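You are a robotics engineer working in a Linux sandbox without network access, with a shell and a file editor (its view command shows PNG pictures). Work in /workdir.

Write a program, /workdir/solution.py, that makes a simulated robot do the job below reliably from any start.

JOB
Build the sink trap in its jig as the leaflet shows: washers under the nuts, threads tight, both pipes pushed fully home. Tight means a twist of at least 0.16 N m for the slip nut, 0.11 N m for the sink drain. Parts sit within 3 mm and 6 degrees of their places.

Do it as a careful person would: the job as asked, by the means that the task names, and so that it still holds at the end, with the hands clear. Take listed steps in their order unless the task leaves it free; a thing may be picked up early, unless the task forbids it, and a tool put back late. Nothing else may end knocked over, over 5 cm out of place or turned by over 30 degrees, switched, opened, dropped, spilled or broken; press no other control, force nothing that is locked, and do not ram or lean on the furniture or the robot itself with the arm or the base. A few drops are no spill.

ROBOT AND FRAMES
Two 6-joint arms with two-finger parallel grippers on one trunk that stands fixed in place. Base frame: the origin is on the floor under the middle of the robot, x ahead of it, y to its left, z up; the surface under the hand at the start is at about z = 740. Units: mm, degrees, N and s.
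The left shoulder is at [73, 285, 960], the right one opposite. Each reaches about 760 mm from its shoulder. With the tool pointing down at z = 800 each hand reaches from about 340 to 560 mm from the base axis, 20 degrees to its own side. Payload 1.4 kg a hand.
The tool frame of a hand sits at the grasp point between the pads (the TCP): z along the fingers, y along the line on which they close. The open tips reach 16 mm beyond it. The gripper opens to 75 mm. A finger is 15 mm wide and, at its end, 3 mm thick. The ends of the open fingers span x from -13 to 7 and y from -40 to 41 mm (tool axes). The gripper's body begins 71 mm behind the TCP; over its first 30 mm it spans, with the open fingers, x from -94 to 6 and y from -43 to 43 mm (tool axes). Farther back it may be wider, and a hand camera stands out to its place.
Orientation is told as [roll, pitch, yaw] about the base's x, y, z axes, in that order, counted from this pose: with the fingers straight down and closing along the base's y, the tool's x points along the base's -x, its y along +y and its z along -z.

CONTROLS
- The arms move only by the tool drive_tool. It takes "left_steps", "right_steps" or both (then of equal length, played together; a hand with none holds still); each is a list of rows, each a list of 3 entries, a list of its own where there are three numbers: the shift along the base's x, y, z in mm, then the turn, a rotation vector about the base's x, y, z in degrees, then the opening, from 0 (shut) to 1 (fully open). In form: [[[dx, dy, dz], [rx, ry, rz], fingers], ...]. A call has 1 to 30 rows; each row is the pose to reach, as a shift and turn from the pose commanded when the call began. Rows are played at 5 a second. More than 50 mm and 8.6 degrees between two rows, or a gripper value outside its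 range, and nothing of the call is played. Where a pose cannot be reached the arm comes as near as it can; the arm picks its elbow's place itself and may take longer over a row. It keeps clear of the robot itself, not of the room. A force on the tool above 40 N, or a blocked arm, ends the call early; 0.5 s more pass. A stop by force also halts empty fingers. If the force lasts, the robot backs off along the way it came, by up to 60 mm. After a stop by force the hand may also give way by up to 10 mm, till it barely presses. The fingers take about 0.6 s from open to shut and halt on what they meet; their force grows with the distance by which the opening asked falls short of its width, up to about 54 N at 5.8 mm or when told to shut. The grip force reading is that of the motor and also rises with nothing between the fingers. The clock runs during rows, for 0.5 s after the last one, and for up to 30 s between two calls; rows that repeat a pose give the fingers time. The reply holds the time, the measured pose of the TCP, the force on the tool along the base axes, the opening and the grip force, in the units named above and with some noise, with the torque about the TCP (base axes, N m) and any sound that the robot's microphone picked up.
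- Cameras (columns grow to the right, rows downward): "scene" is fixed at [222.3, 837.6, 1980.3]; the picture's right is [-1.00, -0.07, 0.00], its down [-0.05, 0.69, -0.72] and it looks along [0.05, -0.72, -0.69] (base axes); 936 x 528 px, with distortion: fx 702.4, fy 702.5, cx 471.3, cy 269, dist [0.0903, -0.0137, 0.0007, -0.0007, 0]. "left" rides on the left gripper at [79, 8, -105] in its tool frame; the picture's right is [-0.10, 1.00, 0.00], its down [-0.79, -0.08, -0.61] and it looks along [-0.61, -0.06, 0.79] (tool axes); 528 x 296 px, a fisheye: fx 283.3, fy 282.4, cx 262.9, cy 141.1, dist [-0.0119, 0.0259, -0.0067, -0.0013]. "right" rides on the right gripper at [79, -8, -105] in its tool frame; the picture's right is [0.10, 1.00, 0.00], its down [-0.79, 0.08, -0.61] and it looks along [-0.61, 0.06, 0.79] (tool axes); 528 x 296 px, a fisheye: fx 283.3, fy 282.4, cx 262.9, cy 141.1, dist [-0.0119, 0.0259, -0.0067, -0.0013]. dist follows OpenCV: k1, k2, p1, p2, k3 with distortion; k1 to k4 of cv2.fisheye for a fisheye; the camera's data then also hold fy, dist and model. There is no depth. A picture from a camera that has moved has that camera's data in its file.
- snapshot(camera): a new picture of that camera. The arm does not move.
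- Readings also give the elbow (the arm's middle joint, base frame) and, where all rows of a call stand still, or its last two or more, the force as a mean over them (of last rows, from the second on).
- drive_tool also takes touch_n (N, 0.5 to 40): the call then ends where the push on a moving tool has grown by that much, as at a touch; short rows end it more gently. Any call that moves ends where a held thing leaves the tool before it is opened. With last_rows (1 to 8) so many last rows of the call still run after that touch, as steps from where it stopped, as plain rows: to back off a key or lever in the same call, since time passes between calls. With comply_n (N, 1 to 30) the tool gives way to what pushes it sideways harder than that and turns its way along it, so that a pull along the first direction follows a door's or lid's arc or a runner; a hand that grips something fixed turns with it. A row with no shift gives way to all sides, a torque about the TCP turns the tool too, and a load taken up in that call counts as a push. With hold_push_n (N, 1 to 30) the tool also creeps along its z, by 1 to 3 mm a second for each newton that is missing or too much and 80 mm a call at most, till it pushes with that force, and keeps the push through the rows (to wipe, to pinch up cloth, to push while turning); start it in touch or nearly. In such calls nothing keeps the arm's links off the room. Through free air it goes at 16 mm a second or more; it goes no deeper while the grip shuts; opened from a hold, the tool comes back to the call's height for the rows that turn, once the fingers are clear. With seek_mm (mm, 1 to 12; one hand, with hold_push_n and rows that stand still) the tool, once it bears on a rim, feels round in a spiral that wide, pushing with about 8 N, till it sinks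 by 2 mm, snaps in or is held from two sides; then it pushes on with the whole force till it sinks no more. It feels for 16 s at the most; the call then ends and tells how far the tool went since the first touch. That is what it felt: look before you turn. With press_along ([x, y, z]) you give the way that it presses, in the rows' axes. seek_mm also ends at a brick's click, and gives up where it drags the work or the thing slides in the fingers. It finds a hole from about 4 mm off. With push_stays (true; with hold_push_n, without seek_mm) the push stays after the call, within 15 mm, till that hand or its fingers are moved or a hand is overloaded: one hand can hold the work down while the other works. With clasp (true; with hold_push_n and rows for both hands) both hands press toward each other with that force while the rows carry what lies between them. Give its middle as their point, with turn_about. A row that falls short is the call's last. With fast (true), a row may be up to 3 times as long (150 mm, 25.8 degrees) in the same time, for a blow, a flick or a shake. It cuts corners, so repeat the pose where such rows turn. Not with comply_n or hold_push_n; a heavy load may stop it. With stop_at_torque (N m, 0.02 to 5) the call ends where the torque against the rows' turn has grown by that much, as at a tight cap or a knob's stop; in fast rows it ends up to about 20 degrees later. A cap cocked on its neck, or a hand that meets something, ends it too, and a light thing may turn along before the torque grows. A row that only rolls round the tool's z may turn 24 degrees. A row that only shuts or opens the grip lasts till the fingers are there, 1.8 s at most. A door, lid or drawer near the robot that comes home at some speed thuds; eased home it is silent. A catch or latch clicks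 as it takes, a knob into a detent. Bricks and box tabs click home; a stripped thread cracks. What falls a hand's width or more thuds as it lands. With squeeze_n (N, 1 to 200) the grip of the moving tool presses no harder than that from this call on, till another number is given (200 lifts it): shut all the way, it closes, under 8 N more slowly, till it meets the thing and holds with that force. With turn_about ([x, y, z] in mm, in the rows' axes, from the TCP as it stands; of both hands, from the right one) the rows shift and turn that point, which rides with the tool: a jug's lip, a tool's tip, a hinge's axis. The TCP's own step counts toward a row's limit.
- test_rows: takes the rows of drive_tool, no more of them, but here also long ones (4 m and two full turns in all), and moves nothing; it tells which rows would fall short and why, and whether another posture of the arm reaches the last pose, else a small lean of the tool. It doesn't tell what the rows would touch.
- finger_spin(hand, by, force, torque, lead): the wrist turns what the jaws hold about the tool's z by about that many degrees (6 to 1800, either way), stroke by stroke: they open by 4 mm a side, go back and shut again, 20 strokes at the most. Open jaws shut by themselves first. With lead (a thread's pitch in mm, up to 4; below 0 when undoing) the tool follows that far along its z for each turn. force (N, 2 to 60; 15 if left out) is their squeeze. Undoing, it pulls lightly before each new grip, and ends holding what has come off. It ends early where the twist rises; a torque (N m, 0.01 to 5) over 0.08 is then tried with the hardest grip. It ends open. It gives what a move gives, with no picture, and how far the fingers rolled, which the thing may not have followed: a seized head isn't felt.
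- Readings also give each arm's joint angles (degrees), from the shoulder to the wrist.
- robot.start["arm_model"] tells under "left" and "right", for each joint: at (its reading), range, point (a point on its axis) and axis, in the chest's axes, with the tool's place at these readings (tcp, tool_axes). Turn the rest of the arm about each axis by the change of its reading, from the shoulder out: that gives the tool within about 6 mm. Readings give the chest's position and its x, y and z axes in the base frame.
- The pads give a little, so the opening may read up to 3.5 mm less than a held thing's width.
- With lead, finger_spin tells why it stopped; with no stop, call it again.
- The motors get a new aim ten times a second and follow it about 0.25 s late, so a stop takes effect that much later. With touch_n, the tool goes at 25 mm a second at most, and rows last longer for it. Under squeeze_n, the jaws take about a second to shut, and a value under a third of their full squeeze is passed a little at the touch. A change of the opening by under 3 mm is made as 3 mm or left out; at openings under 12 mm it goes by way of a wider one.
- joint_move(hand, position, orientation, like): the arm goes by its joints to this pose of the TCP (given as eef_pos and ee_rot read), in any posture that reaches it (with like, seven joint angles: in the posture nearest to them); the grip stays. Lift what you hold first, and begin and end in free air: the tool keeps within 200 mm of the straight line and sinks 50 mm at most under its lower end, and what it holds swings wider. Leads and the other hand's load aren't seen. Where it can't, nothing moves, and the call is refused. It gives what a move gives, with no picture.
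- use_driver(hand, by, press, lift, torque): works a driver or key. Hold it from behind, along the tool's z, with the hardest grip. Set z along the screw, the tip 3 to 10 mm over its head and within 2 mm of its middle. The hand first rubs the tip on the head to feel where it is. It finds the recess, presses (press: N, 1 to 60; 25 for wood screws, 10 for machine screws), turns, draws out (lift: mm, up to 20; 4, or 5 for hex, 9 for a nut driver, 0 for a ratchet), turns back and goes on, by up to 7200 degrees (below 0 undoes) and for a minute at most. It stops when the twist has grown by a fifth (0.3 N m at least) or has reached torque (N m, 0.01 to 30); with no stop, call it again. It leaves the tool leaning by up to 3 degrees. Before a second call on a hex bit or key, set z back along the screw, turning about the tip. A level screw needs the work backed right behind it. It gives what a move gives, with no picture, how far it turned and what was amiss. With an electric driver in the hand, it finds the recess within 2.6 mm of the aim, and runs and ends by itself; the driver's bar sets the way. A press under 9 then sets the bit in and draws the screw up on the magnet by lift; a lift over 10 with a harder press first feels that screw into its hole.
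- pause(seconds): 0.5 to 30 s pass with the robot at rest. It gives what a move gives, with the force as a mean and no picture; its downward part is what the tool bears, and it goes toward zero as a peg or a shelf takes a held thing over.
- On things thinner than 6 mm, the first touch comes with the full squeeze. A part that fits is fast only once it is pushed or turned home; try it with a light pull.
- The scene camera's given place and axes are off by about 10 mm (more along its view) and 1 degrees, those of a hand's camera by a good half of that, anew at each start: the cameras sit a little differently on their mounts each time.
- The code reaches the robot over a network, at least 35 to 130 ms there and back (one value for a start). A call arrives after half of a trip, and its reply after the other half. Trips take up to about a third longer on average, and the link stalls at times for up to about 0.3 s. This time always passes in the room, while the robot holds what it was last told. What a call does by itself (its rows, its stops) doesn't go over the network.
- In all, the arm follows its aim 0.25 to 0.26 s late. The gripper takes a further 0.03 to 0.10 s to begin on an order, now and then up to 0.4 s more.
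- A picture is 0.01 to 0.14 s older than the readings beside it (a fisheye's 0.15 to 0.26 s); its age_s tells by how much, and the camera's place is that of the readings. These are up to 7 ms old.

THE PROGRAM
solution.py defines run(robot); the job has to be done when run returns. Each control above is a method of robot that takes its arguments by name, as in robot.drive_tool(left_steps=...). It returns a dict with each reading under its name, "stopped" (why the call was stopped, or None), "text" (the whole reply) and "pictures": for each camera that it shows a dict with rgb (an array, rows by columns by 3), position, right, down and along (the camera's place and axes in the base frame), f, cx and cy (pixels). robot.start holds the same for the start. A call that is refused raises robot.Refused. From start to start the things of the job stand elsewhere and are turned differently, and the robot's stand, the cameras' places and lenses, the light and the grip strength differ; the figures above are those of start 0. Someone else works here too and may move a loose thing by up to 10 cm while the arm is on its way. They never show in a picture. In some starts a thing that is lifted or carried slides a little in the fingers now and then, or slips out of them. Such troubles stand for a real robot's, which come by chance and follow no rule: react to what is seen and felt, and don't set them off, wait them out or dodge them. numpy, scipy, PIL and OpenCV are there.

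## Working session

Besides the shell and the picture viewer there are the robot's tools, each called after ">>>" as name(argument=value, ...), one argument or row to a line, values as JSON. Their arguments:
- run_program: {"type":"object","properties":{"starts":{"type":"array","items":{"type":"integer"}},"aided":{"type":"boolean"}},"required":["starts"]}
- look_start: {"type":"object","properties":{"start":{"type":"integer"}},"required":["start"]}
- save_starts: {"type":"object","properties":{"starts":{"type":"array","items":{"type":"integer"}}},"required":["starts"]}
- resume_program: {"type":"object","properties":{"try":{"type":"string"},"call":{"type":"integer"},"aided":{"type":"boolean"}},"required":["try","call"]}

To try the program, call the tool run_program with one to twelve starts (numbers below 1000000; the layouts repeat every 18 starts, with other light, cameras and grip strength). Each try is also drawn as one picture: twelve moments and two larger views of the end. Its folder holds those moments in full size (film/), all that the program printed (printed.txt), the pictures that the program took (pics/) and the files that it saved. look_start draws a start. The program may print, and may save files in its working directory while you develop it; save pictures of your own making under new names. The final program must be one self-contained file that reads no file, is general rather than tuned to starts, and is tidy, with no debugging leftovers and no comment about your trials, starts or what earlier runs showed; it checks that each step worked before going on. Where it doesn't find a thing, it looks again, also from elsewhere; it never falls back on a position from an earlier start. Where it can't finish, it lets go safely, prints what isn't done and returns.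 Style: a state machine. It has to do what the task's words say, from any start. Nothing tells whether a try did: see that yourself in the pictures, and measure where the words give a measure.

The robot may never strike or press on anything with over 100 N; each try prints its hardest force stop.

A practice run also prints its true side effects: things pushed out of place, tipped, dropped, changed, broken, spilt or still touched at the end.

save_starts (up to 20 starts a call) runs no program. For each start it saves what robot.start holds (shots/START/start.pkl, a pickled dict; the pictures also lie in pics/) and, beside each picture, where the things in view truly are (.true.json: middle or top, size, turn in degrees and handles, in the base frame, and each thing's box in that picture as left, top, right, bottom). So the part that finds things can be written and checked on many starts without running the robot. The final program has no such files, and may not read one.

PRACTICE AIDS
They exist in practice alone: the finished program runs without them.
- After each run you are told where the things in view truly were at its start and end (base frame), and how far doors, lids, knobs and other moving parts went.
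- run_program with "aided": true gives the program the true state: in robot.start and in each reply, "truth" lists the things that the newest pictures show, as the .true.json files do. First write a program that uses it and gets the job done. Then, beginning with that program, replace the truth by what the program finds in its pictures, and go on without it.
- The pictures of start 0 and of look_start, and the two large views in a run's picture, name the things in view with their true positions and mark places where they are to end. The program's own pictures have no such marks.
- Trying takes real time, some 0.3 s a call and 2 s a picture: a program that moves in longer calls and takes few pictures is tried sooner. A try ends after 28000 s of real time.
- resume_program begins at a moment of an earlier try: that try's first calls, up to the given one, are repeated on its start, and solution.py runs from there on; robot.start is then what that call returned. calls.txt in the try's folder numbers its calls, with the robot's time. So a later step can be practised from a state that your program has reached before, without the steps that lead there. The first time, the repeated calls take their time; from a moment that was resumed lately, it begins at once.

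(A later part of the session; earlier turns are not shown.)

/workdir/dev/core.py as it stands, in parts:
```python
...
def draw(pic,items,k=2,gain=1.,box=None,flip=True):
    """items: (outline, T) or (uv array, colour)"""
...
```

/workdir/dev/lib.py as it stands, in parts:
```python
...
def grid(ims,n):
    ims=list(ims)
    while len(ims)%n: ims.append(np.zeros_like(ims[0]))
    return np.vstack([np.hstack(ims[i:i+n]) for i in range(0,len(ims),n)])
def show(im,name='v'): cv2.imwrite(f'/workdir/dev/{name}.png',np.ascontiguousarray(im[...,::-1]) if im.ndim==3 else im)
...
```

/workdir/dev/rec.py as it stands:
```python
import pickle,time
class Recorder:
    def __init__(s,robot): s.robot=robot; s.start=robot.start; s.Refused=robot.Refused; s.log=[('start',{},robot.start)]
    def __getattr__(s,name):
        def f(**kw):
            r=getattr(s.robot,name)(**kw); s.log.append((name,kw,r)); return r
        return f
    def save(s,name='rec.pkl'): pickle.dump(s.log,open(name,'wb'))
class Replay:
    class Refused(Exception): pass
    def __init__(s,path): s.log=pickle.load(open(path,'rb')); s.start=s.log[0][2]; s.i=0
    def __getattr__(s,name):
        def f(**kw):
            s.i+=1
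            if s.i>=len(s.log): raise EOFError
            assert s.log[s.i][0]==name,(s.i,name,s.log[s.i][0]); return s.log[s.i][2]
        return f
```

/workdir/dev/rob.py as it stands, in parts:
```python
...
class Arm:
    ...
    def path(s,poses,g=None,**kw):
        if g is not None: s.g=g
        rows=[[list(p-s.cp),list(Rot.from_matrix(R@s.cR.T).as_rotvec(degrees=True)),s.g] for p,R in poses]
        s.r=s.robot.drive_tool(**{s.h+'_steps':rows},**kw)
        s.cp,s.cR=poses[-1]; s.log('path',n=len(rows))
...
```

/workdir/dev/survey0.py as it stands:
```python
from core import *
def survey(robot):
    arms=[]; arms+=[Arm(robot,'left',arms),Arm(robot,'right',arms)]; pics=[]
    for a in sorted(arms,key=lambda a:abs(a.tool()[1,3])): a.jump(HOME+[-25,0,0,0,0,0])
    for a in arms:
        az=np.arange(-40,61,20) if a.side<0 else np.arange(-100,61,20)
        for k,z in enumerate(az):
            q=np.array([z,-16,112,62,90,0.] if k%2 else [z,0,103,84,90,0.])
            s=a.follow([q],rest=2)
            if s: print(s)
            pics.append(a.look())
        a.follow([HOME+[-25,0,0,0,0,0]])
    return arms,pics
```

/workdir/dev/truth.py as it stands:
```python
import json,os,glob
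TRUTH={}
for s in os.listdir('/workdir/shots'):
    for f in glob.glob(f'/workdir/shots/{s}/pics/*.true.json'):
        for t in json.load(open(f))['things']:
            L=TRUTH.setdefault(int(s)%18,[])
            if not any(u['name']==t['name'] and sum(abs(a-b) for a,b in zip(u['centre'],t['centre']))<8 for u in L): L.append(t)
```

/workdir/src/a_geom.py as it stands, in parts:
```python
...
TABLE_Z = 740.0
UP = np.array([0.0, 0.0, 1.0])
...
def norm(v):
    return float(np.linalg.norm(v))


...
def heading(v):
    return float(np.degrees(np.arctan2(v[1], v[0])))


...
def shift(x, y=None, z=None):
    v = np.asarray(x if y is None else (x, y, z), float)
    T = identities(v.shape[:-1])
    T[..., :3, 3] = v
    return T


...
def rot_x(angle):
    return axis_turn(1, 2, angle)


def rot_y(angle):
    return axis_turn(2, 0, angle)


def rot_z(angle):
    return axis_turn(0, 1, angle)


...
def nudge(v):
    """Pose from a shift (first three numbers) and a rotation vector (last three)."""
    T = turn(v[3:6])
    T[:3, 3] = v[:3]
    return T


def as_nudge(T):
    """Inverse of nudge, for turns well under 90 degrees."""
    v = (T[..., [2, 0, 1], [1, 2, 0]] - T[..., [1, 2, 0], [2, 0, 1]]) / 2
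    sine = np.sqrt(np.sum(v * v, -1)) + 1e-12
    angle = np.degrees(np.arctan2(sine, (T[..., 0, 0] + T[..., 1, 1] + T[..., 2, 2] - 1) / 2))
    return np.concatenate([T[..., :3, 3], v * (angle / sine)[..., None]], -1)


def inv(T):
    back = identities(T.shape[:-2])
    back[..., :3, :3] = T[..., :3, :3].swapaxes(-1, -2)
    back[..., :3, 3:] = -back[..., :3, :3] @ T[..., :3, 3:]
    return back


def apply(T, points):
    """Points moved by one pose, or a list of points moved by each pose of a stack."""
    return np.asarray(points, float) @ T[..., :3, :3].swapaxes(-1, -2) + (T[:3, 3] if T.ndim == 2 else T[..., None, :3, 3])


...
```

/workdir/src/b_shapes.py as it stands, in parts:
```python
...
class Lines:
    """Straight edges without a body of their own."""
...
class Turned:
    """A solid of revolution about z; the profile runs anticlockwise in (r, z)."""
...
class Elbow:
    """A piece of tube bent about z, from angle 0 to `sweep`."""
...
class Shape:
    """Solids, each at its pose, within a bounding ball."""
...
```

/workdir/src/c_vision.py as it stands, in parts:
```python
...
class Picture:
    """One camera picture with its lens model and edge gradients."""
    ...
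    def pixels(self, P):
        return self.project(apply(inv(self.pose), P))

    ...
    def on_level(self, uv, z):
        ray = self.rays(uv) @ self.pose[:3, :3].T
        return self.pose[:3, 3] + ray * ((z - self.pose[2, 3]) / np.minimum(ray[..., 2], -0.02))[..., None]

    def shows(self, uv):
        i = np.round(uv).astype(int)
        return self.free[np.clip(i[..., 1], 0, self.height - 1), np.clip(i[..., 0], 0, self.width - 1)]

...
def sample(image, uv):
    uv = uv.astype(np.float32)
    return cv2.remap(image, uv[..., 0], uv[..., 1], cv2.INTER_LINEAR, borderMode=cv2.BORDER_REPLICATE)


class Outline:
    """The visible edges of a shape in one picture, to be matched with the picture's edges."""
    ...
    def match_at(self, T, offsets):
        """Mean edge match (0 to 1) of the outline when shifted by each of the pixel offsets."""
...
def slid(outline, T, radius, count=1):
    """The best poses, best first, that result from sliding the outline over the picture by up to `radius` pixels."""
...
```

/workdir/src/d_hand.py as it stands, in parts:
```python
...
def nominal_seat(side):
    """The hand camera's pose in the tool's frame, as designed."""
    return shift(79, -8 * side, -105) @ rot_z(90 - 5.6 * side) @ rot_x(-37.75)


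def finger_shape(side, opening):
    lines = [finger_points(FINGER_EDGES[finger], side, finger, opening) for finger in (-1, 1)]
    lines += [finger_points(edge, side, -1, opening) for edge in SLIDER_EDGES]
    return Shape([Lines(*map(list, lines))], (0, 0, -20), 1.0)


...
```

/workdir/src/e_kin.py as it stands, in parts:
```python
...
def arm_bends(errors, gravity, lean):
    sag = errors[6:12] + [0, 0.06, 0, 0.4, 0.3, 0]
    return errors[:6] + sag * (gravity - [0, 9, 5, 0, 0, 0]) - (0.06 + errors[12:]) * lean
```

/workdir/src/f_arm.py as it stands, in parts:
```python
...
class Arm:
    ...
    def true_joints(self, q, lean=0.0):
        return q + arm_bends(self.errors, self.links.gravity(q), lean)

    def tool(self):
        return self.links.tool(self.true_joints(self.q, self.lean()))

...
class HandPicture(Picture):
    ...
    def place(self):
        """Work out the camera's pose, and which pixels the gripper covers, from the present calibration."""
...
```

View /workdir/dev/v.png

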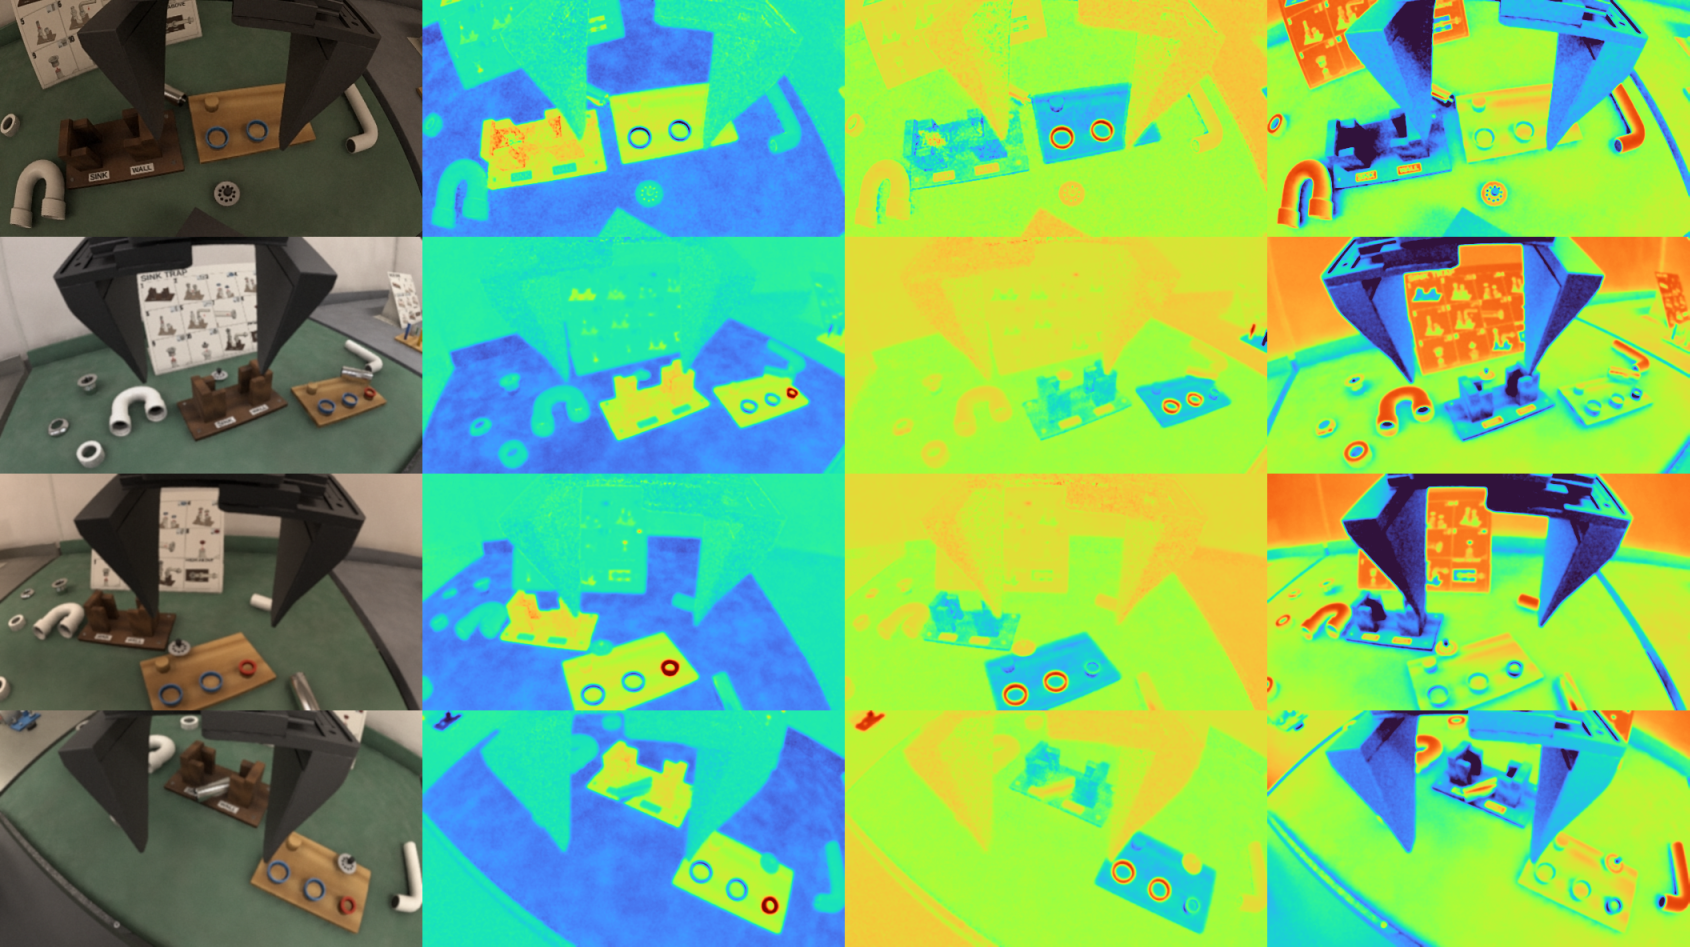

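```bash
cd /workdir/src; cat > g_models.py <<'E'


# ---------------------------------------------------------------- the jig and the parts
# Each part's frame has z up as it is assembled, and its origin at its lowest point.

def rectangle(x0, x1, y0, y1, z):
    return [(x0, y0, z), (x1, y0, z), (x1, y1, z), (x0, y1, z), (x0, y0, z)]


def jig_shape():
    """The jig, with x from SINK to WALL and its labels toward -y."""
    plate, wall, cheek = 10.1, 85.8, 76.5
    solids, lines = [Box((-110, -60, 0), (110, 60, plate))], [rectangle(-110, 110, -60, 60, z) for z in (0, plate)]
    for s in (-1, 1):
        solids += [Box((s * 58.1, -32, plate), (s * 78.2, 32, wall - 1.7)), Box((s * 61, -32, plate), (s * 78.2, 32, wall))]
        lines += [rectangle(s * 19.8, s * 60.6, -53, -38.1, plate), rectangle(s * 61, s * 78.2, -32, 32, wall),
                  [(s * 78.2, -32, plate), (s * 78.2, 32, plate)]]
        for u in (-1, 1):
            solids.append(Box((s * 31.15, u * 17.9, plate), (s * 78.2, u * 32, cheek - 1.7)))
            lines += [[(s * 78.2, u * 32, wall), (s * 78.2, u * 32, plate), (s * 31.15, u * 32, plate),
                       (s * 31.15, u * 32, cheek), (s * 58.1, u * 32, cheek)],
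                      [(s * 31.15, u * 32, plate), (s * 31.15, u * 17.9, plate), (s * 31.15, u * 17.9, cheek - 2.9)],
                      [(s * 31.15, u * 32, cheek), (s * 31.15, u * 20.8, cheek)]]
    return Shape(solids + [Lines(*lines)], (0, 0, 30), 130, 1.5)


def turned_shape(profile, rings):
    profile = np.array(profile, float)
    (radius, top), bottom = profile.max(0), profile[:, 1].min()
    return Shape([Turned(profile, profile[rings])], (0, 0, (top + bottom) / 2), np.hypot(radius, (top - bottom) / 2) + 1, 0.6)


def bend_leg(length):
    profile = [(14, 0), (17.5, 0), (17.5, length - 30), (21.5, length - 28), (21.5, length), (20, length),
               (20, length - 3), (16.2, length - 3.1), (16.2, length - 26), (14, length - 26)]
    return Turned(profile, profile[3:6])


def pipe(length):
    return Turned([(14, 0), (16, 0), (16, length), (14, length)], [(16, length), (14, length)])


JIG = jig_shape()
BEND = Shape([(Elbow(40, 17.5, 180), shift(0, 0, 57.5) @ rot_x(-90)), (bend_leg(72.5), shift(-40, 0, 57.5)),
              (bend_leg(52.5), shift(40, 0, 57.5))], (0, 0, 70), 90)
WALL_ARM = Shape([(pipe(45), shift(0, 0, 45) @ rot_x(180)), (Elbow(30, 16, 90), shift(30, 0, 45) @ rot_x(90) @ rot_z(90)),
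                  (pipe(125), shift(30, 0, 75) @ rot_y(90))], (70, 0, 50), 105)
TAILPIECE = turned_shape([(14, 0), (16, 0), (16, 85), (14, 85)], [0, 1, 2, 3])
NUT = turned_shape([(22, 0), (25.5, 0), (25.5, 18), (24.5, 20), (16.85, 20), (16.85, 16.6), (22, 16.6)], [0, 1, 3, 4, 5])
DRAIN = turned_shape([(16.5, 0), (20, 0), (20, 37), (29, 37), (29, 39), (18, 39), (16.5, 36.5)], [0, 1, 3, 4, 5])
FLANGE = turned_shape([(16.8, 0), (29, 0), (29, 6.7), (25.2, 11.7), (21.5, 16), (16.8, 16)], [0, 1, 2, 5])
WASHER = turned_shape([(16.5, 0), (18.1, 0), (19, 9.8), (16.5, 9.8)], [1, 2, 3])
GASKET = turned_shape([(10.6, 0), (13, 0), (13, 7.3), (16, 7.3), (16, 9.8), (10.6, 9.8)], [1, 3, 4, 5])
STRAINER = turned_shape([(0, 0), (16.5, 0), (16.5, 12), (21, 12), (21, 13.5), (3, 13.5), (3, 21), (6.3, 21), (6.3, 31.5),
                         (4.3, 33.5), (0, 33.5)], [1, 4, 7, 9])
BOARD = Shape([Box((-110, -67.5, 0), (110, 67.5, 14)), Lines(*[rectangle(-110, 110, -67.5, 67.5, z) for z in (0, 14)])],
              (0, 0, 7), 130, 1.5)
E
cat > h_calibrate.py <<'E'


# ---------------------------------------------------------------- colours and calibration

TABLE, NEUTRAL, WOOD, BROWN, BLUE, RED = range(6)
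HUES = np.array([(-0.24, -0.13), (0.0, 0.0), (0.24, -0.42), (0.33, -0.24), (-0.3, 0.28), (0.7, -0.1)], np.float32)


def colours(picture):
    """Each pixel's colour class, with the grey gripper as the white balance, and its lightness against the table's."""
    light = np.log(cv2.GaussianBlur(picture.rgb.astype(np.float32), (0, 0), 0.8) + 4)
    hue = np.dstack([light[..., 0] - light[..., 1], light[..., 2] - light[..., 1]])
    hue -= np.median(hue[picture.whole & ~picture.free], 0)
    kind = np.argmin(np.sum((hue[:, :, None] - HUES) ** 2, -1), -1).astype(np.uint8)
    table = light[..., 1][(kind == TABLE) & picture.free]
    light = light[..., 1] - np.median(table if len(table) > 500 else light[..., 1])
    timber = (kind == WOOD) | (kind == BROWN)
    kind[timber] = np.where(light[timber] - 0.8 * (hue[..., 1][timber] + 0.33) > -0.15, WOOD, BROWN)
    return kind, light


def seat_camera(arm, pictures):
    """Find how the camera sits on the hand from the edges of the open fingers, in the mean of several pictures."""
    mean = copy.copy(pictures[0])
    mean.rgb, mean.free, mean.slopes = np.mean([p.rgb for p in pictures], 0), mean.whole, None
    nominal, fingers, found = nominal_seat(arm.side), finger_shape(arm.side, mean.opening), []
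    spread = np.array([4, 4, 7, 0.35, 0.35, 0.35])
    for depth in (-14, -7, 0, 7, 14):
        start = inv(nominal @ shift(0, 0, depth))
        outline = Outline(mean, fingers, start)
        x = np.append(apply(inv(nominal), (0, 0, -10)) - apply(slid(outline, start, 32)[0], (0, 0, -10)), np.zeros(3))
        for stages in ((8, 5, 3), (2, 2)):
            outline = Outline(mean, fingers, inv(nominal @ nudge(x)))
            x, _ = fit(lambda x: [inv(nominal @ nudge(x))], [outline], spread, stages, x)
        found.append((outline.support(inv(nominal @ nudge(x))), nominal @ nudge(x)))
    support, arm.seat = max(found, key=lambda pair: pair[0])
    return support


class Sighting:
    """The jig's pose in one picture, with the weight that each direction of it deserves."""
    ARM_NOISE = np.array([0.5, 0.5, 0.5, 0.12, 0.12, 0.12])

    def __init__(self, picture, T, information):
        self.arm, self.q, self.lean, self.T = picture.arm, picture.q, picture.lean, T
        self.gravity = self.arm.links.gravity(self.q)
        chain = np.stack([1e3 * as_nudge(inv(T) @ nudge(1e-3 * e) @ T) for e in np.eye(6)], 1)
        covariance = 2 * np.linalg.inv(information) + chain @ np.diag(self.ARM_NOISE ** 2) @ chain.T
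        self.weights = np.linalg.cholesky(np.linalg.inv(covariance)).T


def sight_jig(picture, guesses, others=()):
    """Fit the jig from each guess of its pose in the camera's frame. Returns the best support and its sighting."""
    best = 0.0, None
    for T, stages in guesses:
        for reaches in stages:
            outline = Outline(picture, JIG, T, others)
            x, information = fit(lambda x: [T @ nudge(x)], [outline], [20, 20, 20, 5, 5, 5], reaches)
            T = T @ nudge(x)
        support = outline.support(T) * min(1.0, outline.count / 120)
        if support > best[0]:
            best = support, Sighting(picture, T, information)
    return best


def search_jig(picture):
    """Look for the jig round the largest brown patch that lies on the table."""
    kind, _ = colours(picture)
    count, labels, stats, _ = cv2.connectedComponentsWithStats(((kind == BROWN) & picture.free).astype(np.uint8))
    for label in 1 + np.argsort(-stats[1:, cv2.CC_STAT_AREA])[:2]:
        patch = labels == label
        border = (cv2.dilate(patch.astype(np.uint8), np.ones((15, 15), np.uint8)) > 0) & ~patch
        if patch.sum() < 700 or np.mean(kind[border] == TABLE) < 0.25 or np.mean(picture.free[border]) < 0.75:
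            continue
        middle = np.median(picture.on_level(np.argwhere(patch)[:, ::-1], TABLE_Z + 25), 0) - 25 * UP
        trials = []
        for yaw in heading(middle) - 90 + np.arange(-72, 73, 9):
            T = inv(picture.pose) @ shift(middle) @ rot_z(yaw)
            outline = Outline(picture, JIG, T, spacing=5)
            if outline.count > 30:
                T = slid(outline, T, 24)[0]
                trials.append((outline.match_at(T, np.zeros((1, 2)))[0], T))
        trials.sort(key=lambda pair: -pair[0])
        return sight_jig(picture, [(T, ((10, 8, 6), (5, 3, 2))) for _, T in trials[:3]])
    return 0.0, None


def calibrate(arms, sightings, jig):
    """Fit both arms' errors and the jig's pose to all sightings of the jig. Returns the jig's pose."""
    groups = [[s for s in sightings if s.arm is arm] for arm in arms]
    stacks = [[np.array([getattr(s, key) for s in group]) for key in ('q', 'gravity', 'lean', 'T', 'weights')] for group in groups]
    level = shift(jig[0, 3], jig[1, 3], TABLE_Z) @ rot_z(heading(jig[:3, 0]))

    def misses(x):
        pose, rows = level @ shift(x[:3]) @ rot_z(x[3]), [x[:4] / [200, 200, 0.4, 30]]
        for arm, errors, (q, gravity, lean, T, weights) in zip(arms, x[4:].reshape(2, -1), stacks):
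            rows.append(errors / ARM_ERROR_SPREAD)
            if len(q):
                camera = arm.links.tool(q + arm_bends(errors, gravity, lean)) @ arm.seat
                miss = (weights @ as_nudge(inv(camera @ T) @ pose)[..., None])[..., 0]
                rows.append((miss / (1 + np.sum(miss ** 2, 1, keepdims=True) / 40) ** 0.25).ravel())
        return np.concatenate(rows)

    x = least_squares(misses, np.concatenate([np.zeros(4)] + [arm.errors for arm in arms]), method='lm',
                      x_scale=np.concatenate([[5, 5, 0.4, 1], ARM_ERROR_SPREAD, ARM_ERROR_SPREAD]), ftol=1e-4).x
    for arm, errors in zip(arms, x[4:].reshape(2, -1)):
        arm.errors = errors
    return level @ shift(x[:3]) @ rot_z(x[3])
E
sed -i '1i import copy\n' a_geom.py
cd ../dev; cat > cal8.py <<'E'
from survey0 import *
from rec import *
from truth import *
import sys
def load(s): return survey(Replay(glob.glob(f'../runs/01[12]_start{s}/rec.pkl')[0]))
def prepare(s,pr=True):
    arms,pics=load(s); t=time.time(); sup=[seat_camera(a,[p for p in pics if p.arm is a]) for a in arms]
    for p in pics: p.place()
    t1=time.time(); R=[search_jig(p) for p in pics]; t2=time.time()
    S=[r[1] for r in R if r[0]>.7]; i=np.argmax([r[0] for r in R]); jig=calibrate(arms,S,pics[i].pose@R[i][1].T)
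    for p in pics: p.place()
    if pr: print(s,np.round(sup,2),'jig',np.array([r[0] for r in R if r[0]>0]),[sum(x.arm is a for x in S) for a in arms],jig[:2,3].round(),round(heading(jig[:3,0])),np.round([t1-t,t2-t1,time.time()-t2],1))
    return arms,pics,S,jig
if __name__=='__main__':
    for s in range(18): prepare(s)
E
python3 cal8.py
```

```text
0 [0.99 0.99] jig [0.49 0.46 0.44 0.4  0.95 0.91 0.92 0.31 0.93] [0, 4] [ 331. -450.] -135 [0.6 4.7 0.1]
1 [0.98 0.99] jig [0.4  0.88 0.88 0.85 0.85 0.82 0.86 0.78 0.75] [4, 4] [514. -39.] -91 [0.6 4.9 0.1]
2 [0.96 0.98] jig [0.79 0.84 0.84 0.82 0.88 0.88 0.86] [4, 3] [514.  74.] -90 [0.6 3.9 0.1]
3 [0.96 0.98] jig [0.37 0.86 0.35 0.86 0.88 0.88 0.88 0.88 0.32 0.83] [4, 3] [504.  28.] -90 [0.6 5.3 0.2]
4 [0.97 0.95] jig [0.74 0.78 0.39 0.85 0.85 0.91 0.93 0.92] [4, 3] [520.  61.] -92 [0.6 4.5 0.1]
5 [0.99 0.99] jig [0.78 0.82 0.8  0.87 0.85 0.87 0.88 0.46] [4, 3] [562.  29.] -90 [0.6 4.3 0.1]
6 [0.99 0.99] jig [0.27 0.84 0.81 0.82 0.8  0.9  0.92 0.88 0.84] [4, 4] [509. -22.] -90 [0.6 5.  0.1]
7 [0.98 0.97] jig [0.76 0.78 0.33 0.79 0.84 0.87 0.84 0.81] [4, 3] [496.  75.] -90 [0.6 4.1 0.1]
8 [0.98 0.97] jig [0.44 0.83 0.86 0.31 0.53 0.81 0.76 0.8  0.76] [2, 4] [548. -77.] -91 [0.6 4.5 0.1]
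9 [0.98 0.97] jig [0.69 0.59 0.49 0.77 0.82 0.37 0.8  0.39 0.86 0.83] [0, 5] [ 509. -217.] -90 [0.6 5.4 0.1]
10 [1.   0.96] jig [0.81 0.8  0.8  0.44 0.36 0.83 0.44 0.78 0.83 0.84] [3, 4] [ 534. -211.] -88 [0.6 5.6 0.2]
11 [0.98 0.98] jig [0.74 0.51 0.36 0.36 0.4  0.5  0.77 0.78 0.8  0.75 0.79] [1, 5] [ 513. -137.] -91 [0.6 6.4 0.1]
12 [0.98 0.95] jig [0.79 0.88 0.83 0.88 0.91 0.87 0.42] [3, 3] [504. -26.] -91 [0.6 4.3 0.1]
13 [0.99 0.98] jig [0.75 0.78 0.8  0.37 0.48 0.94 0.88 0.87 0.84 0.87] [3, 5] [ 509. -126.] -90 [0.6 6.  0.1]
14 [0.99 0.97] jig [0.33 0.85 0.85 0.86 0.81 0.83 0.85 0.8  0.72] [4, 4] [511. -20.] -89 [0.7 5.6 0.1]
15 [0.98 0.98] jig [0.27 0.87 0.75 0.74 0.83 0.85 0.78] [3, 3] [511. -30.] -91 [0.7 4.2 0.1]
16 [0.98 0.98] jig [0.38 0.87 0.48 0.85 0.87 0.92 0.91 0.9  0.37] [3, 3] [518.   7.] -92 [0.7 5.5 0.2]
17 [0.98 0.98] jig [0.76 0.43 0.3  0.91 0.89 0.9  0.88 0.92 0.31] [1, 5] [ 362. -418.] -136 [0.6 4.9 0.1]
```

```bash
cd /workdir/dev; cat > ortho0.py <<'E'
from cal8 import *
def cached(s):
    arms,pics=load(s); f=f'cache{s}.pkl'
    if not os.path.exists(f):
        arms,pics,S,jig=prepare(s,False); pickle.dump(([(a.seat,a.errors,sum(x.arm is a for x in S)) for a in arms],jig),open(f,'wb'))
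    A,jig=pickle.load(open(f,'rb'))
    for a,(x,y,n) in zip(arms,A): a.seat,a.errors,a.n=x,y,n
    for p in pics: p.place()
    return arms,[p for p in pics if p.arm.n>0],jig
if __name__=='__main__':
  ims=[]
  for s in range(18): cached(s)
  for s in (7,8,11,15):
    arms,pics,jig=cached(s)
    xs,ys=np.meshgrid(np.arange(350,-450,-2.),np.arange(-600,600,2.),indexing='ij'); P=apply(jig,np.stack([ys,xs,0*xs+18],-1))[:350]
    acc=np.zeros(P.shape[:2]+(6,)); w0=np.zeros(P.shape[:2])+1e-9
    for p in pics:
        kind,light=colours(p); uv=p.pixels(P); d=P-p.pose[:3,3]; r=np.linalg.norm(d,axis=-1); w=p.shows(uv)*(-d[...,2]/r**3*1e5)**2
        i=np.clip(np.round(uv).astype(int),0,[527,295]); acc+=np.eye(6)[kind[i[...,1],i[...,0]]]*w[...,None]; w0+=w
    ims.append((acc/w0[...,None]@np.array([(0,90,0),(255,255,255),(230,170,40),(110,50,20),(0,60,255),(255,0,0)])).astype(np.uint8))
  show(grid(ims,2))
E
python3 ortho0.py
```

```text
(no output)
```

View /workdir/dev/v.png

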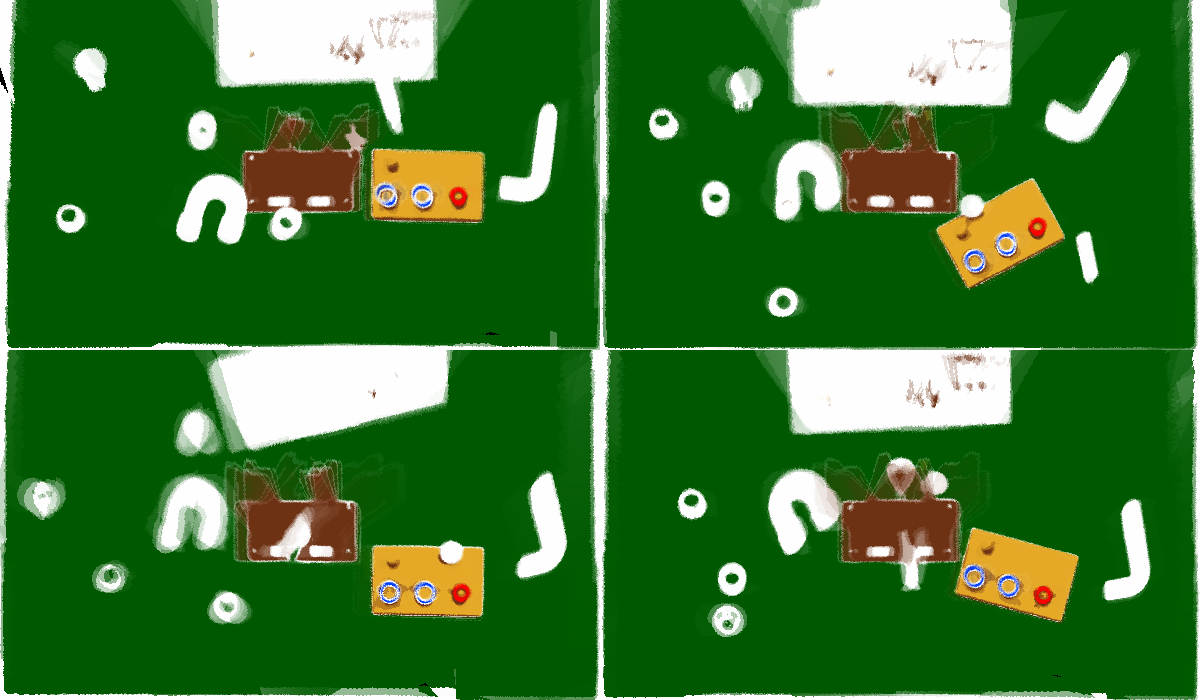

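```bash
cd /workdir/dev; cat > t1.py <<'E'
from ortho0 import *
L7=pickle.load(open('../runs/007_start4/log.pkl','rb')); ims=[]
arms,pics,jig=cached(4)
for l in L7:
    if l['kind']=='snap' and l['tag']=='tail':
        p=Picture(l['pic']); a=arms[0]; p.pose=a.links.tool(a.true_joints(l['q']))@a.seat
        ims.append(draw(p,[],3,1.2,(p.pixels(np.array([648,115,756.])),130,110)))
for s in (0,2,8,9,11,13,14,16):
    arms,pics,jig=cached(s); t=[t for t in TRUTH[s] if t['name']=='chrome tailpiece'][0]; c=np.array(t['centre'])
    ps=[p for p in pics if all(p.shows(p.pixels(c+d)) for d in ([0,0,0],[40,0,0],[-40,0,0],[0,40,0],[0,-40,0]))] or pics
    p=min(ps,key=lambda p:norm(p.pose[:3,3]-c)); ims.append(draw(p,[],3,1.2,(p.pixels(c),130,110)))
show(grid(ims,4))
E
python3 t1.py
```

```text
(no output)
```

View /workdir/dev/v.png

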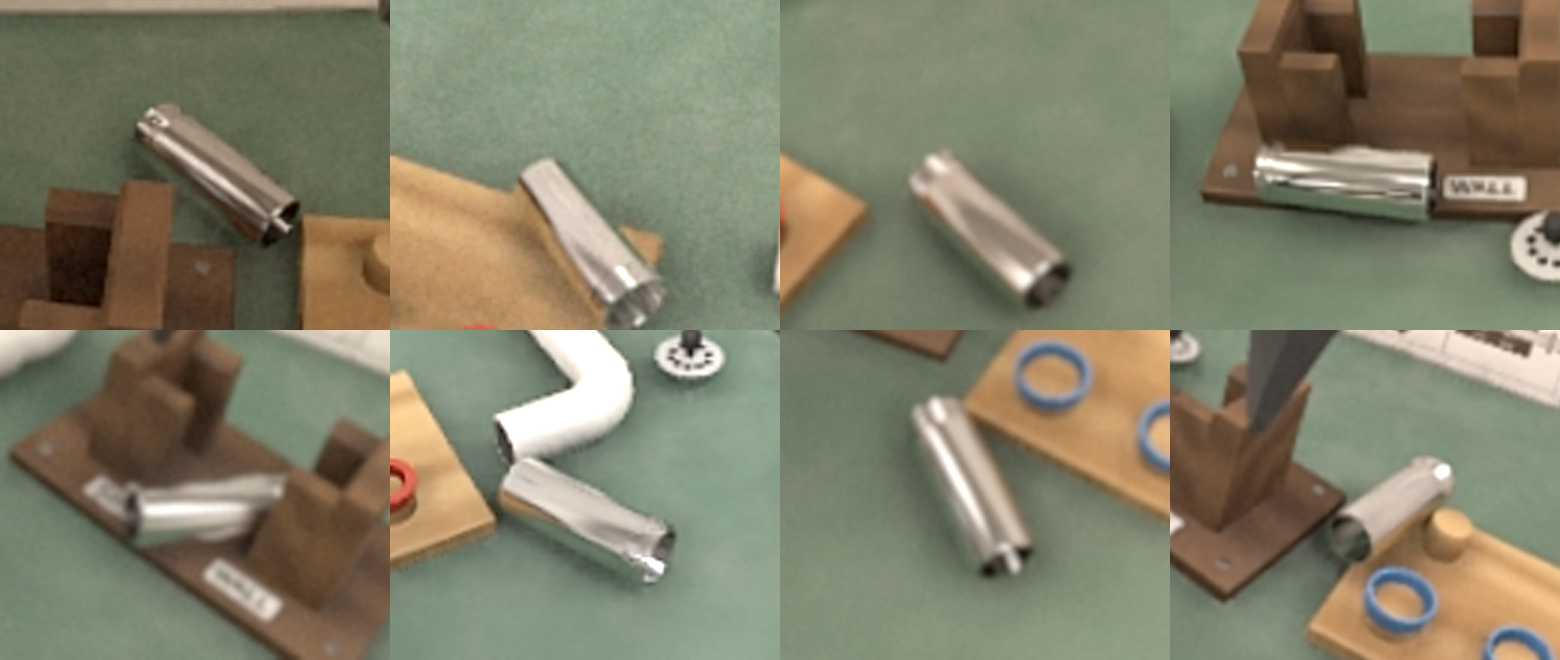

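```bash
cd /workdir/dev; cat > t2.py <<'E'
from ortho0 import *
# edges of the platform and of the leaflet, fitted in the survey pictures
def plat(x1,y1,z,x0=-150): return Shape([Lines([(x0,-y1,z),(x1,-y1,z),(x1,y1,z),(x0,y1,z)])],(0,0,z),1)
ims=[]
arms,pics,jig=cached(17)
for z in(880,920):
    xs,ys=np.meshgrid(np.arange(300,-100,-2.),np.arange(600,-600,-2.),indexing='ij'); P=np.stack([xs,ys,0*xs+z],-1); acc=np.zeros(P.shape); w0=np.zeros(P.shape[:2])+1e-9
    for p in pics:
        uv=p.pixels(P); w=p.shows(uv)*1.; acc+=sample(p.rgb,uv)*w[...,None]; w0+=w
    im=np.clip(acc/w0[...,None]*1.8,0,255).astype(np.uint8); im[::25,::2]=255; im[::2,::50]=255; ims.append(im)
a=np.vstack(ims); a=cv2.resize(a,None,fx=1.5,fy=1.5)
d=pickle.load(open('../shots/23/start.pkl','rb')); p=Picture(d['pictures']['scene']); im=p.rgb.copy()
for z,c in((900,(255,0,0)),(840,(255,255,0))):
    cv2.polylines(im,[p.pixels(np.array([(-150,-400,z),(150,-400,z),(150,400,z),(-150,400,z)],float)).astype(np.int32)],True,c)
show(np.hstack([a,cv2.resize(im[128:,250:700],(675,600))]))
for s in(1,4,8,11,15):
    arms,pics,jig=cached(s)
    ps=[p for p in pics if p.shows(p.pixels(apply(jig,[0,230,50]))) or p.shows(p.pixels(apply(jig,[100,230,50])))]
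    print(s,len(ps))
E
python3 t2.py
```

```text
1 8
4 7
8 8
11 6
15 7
```

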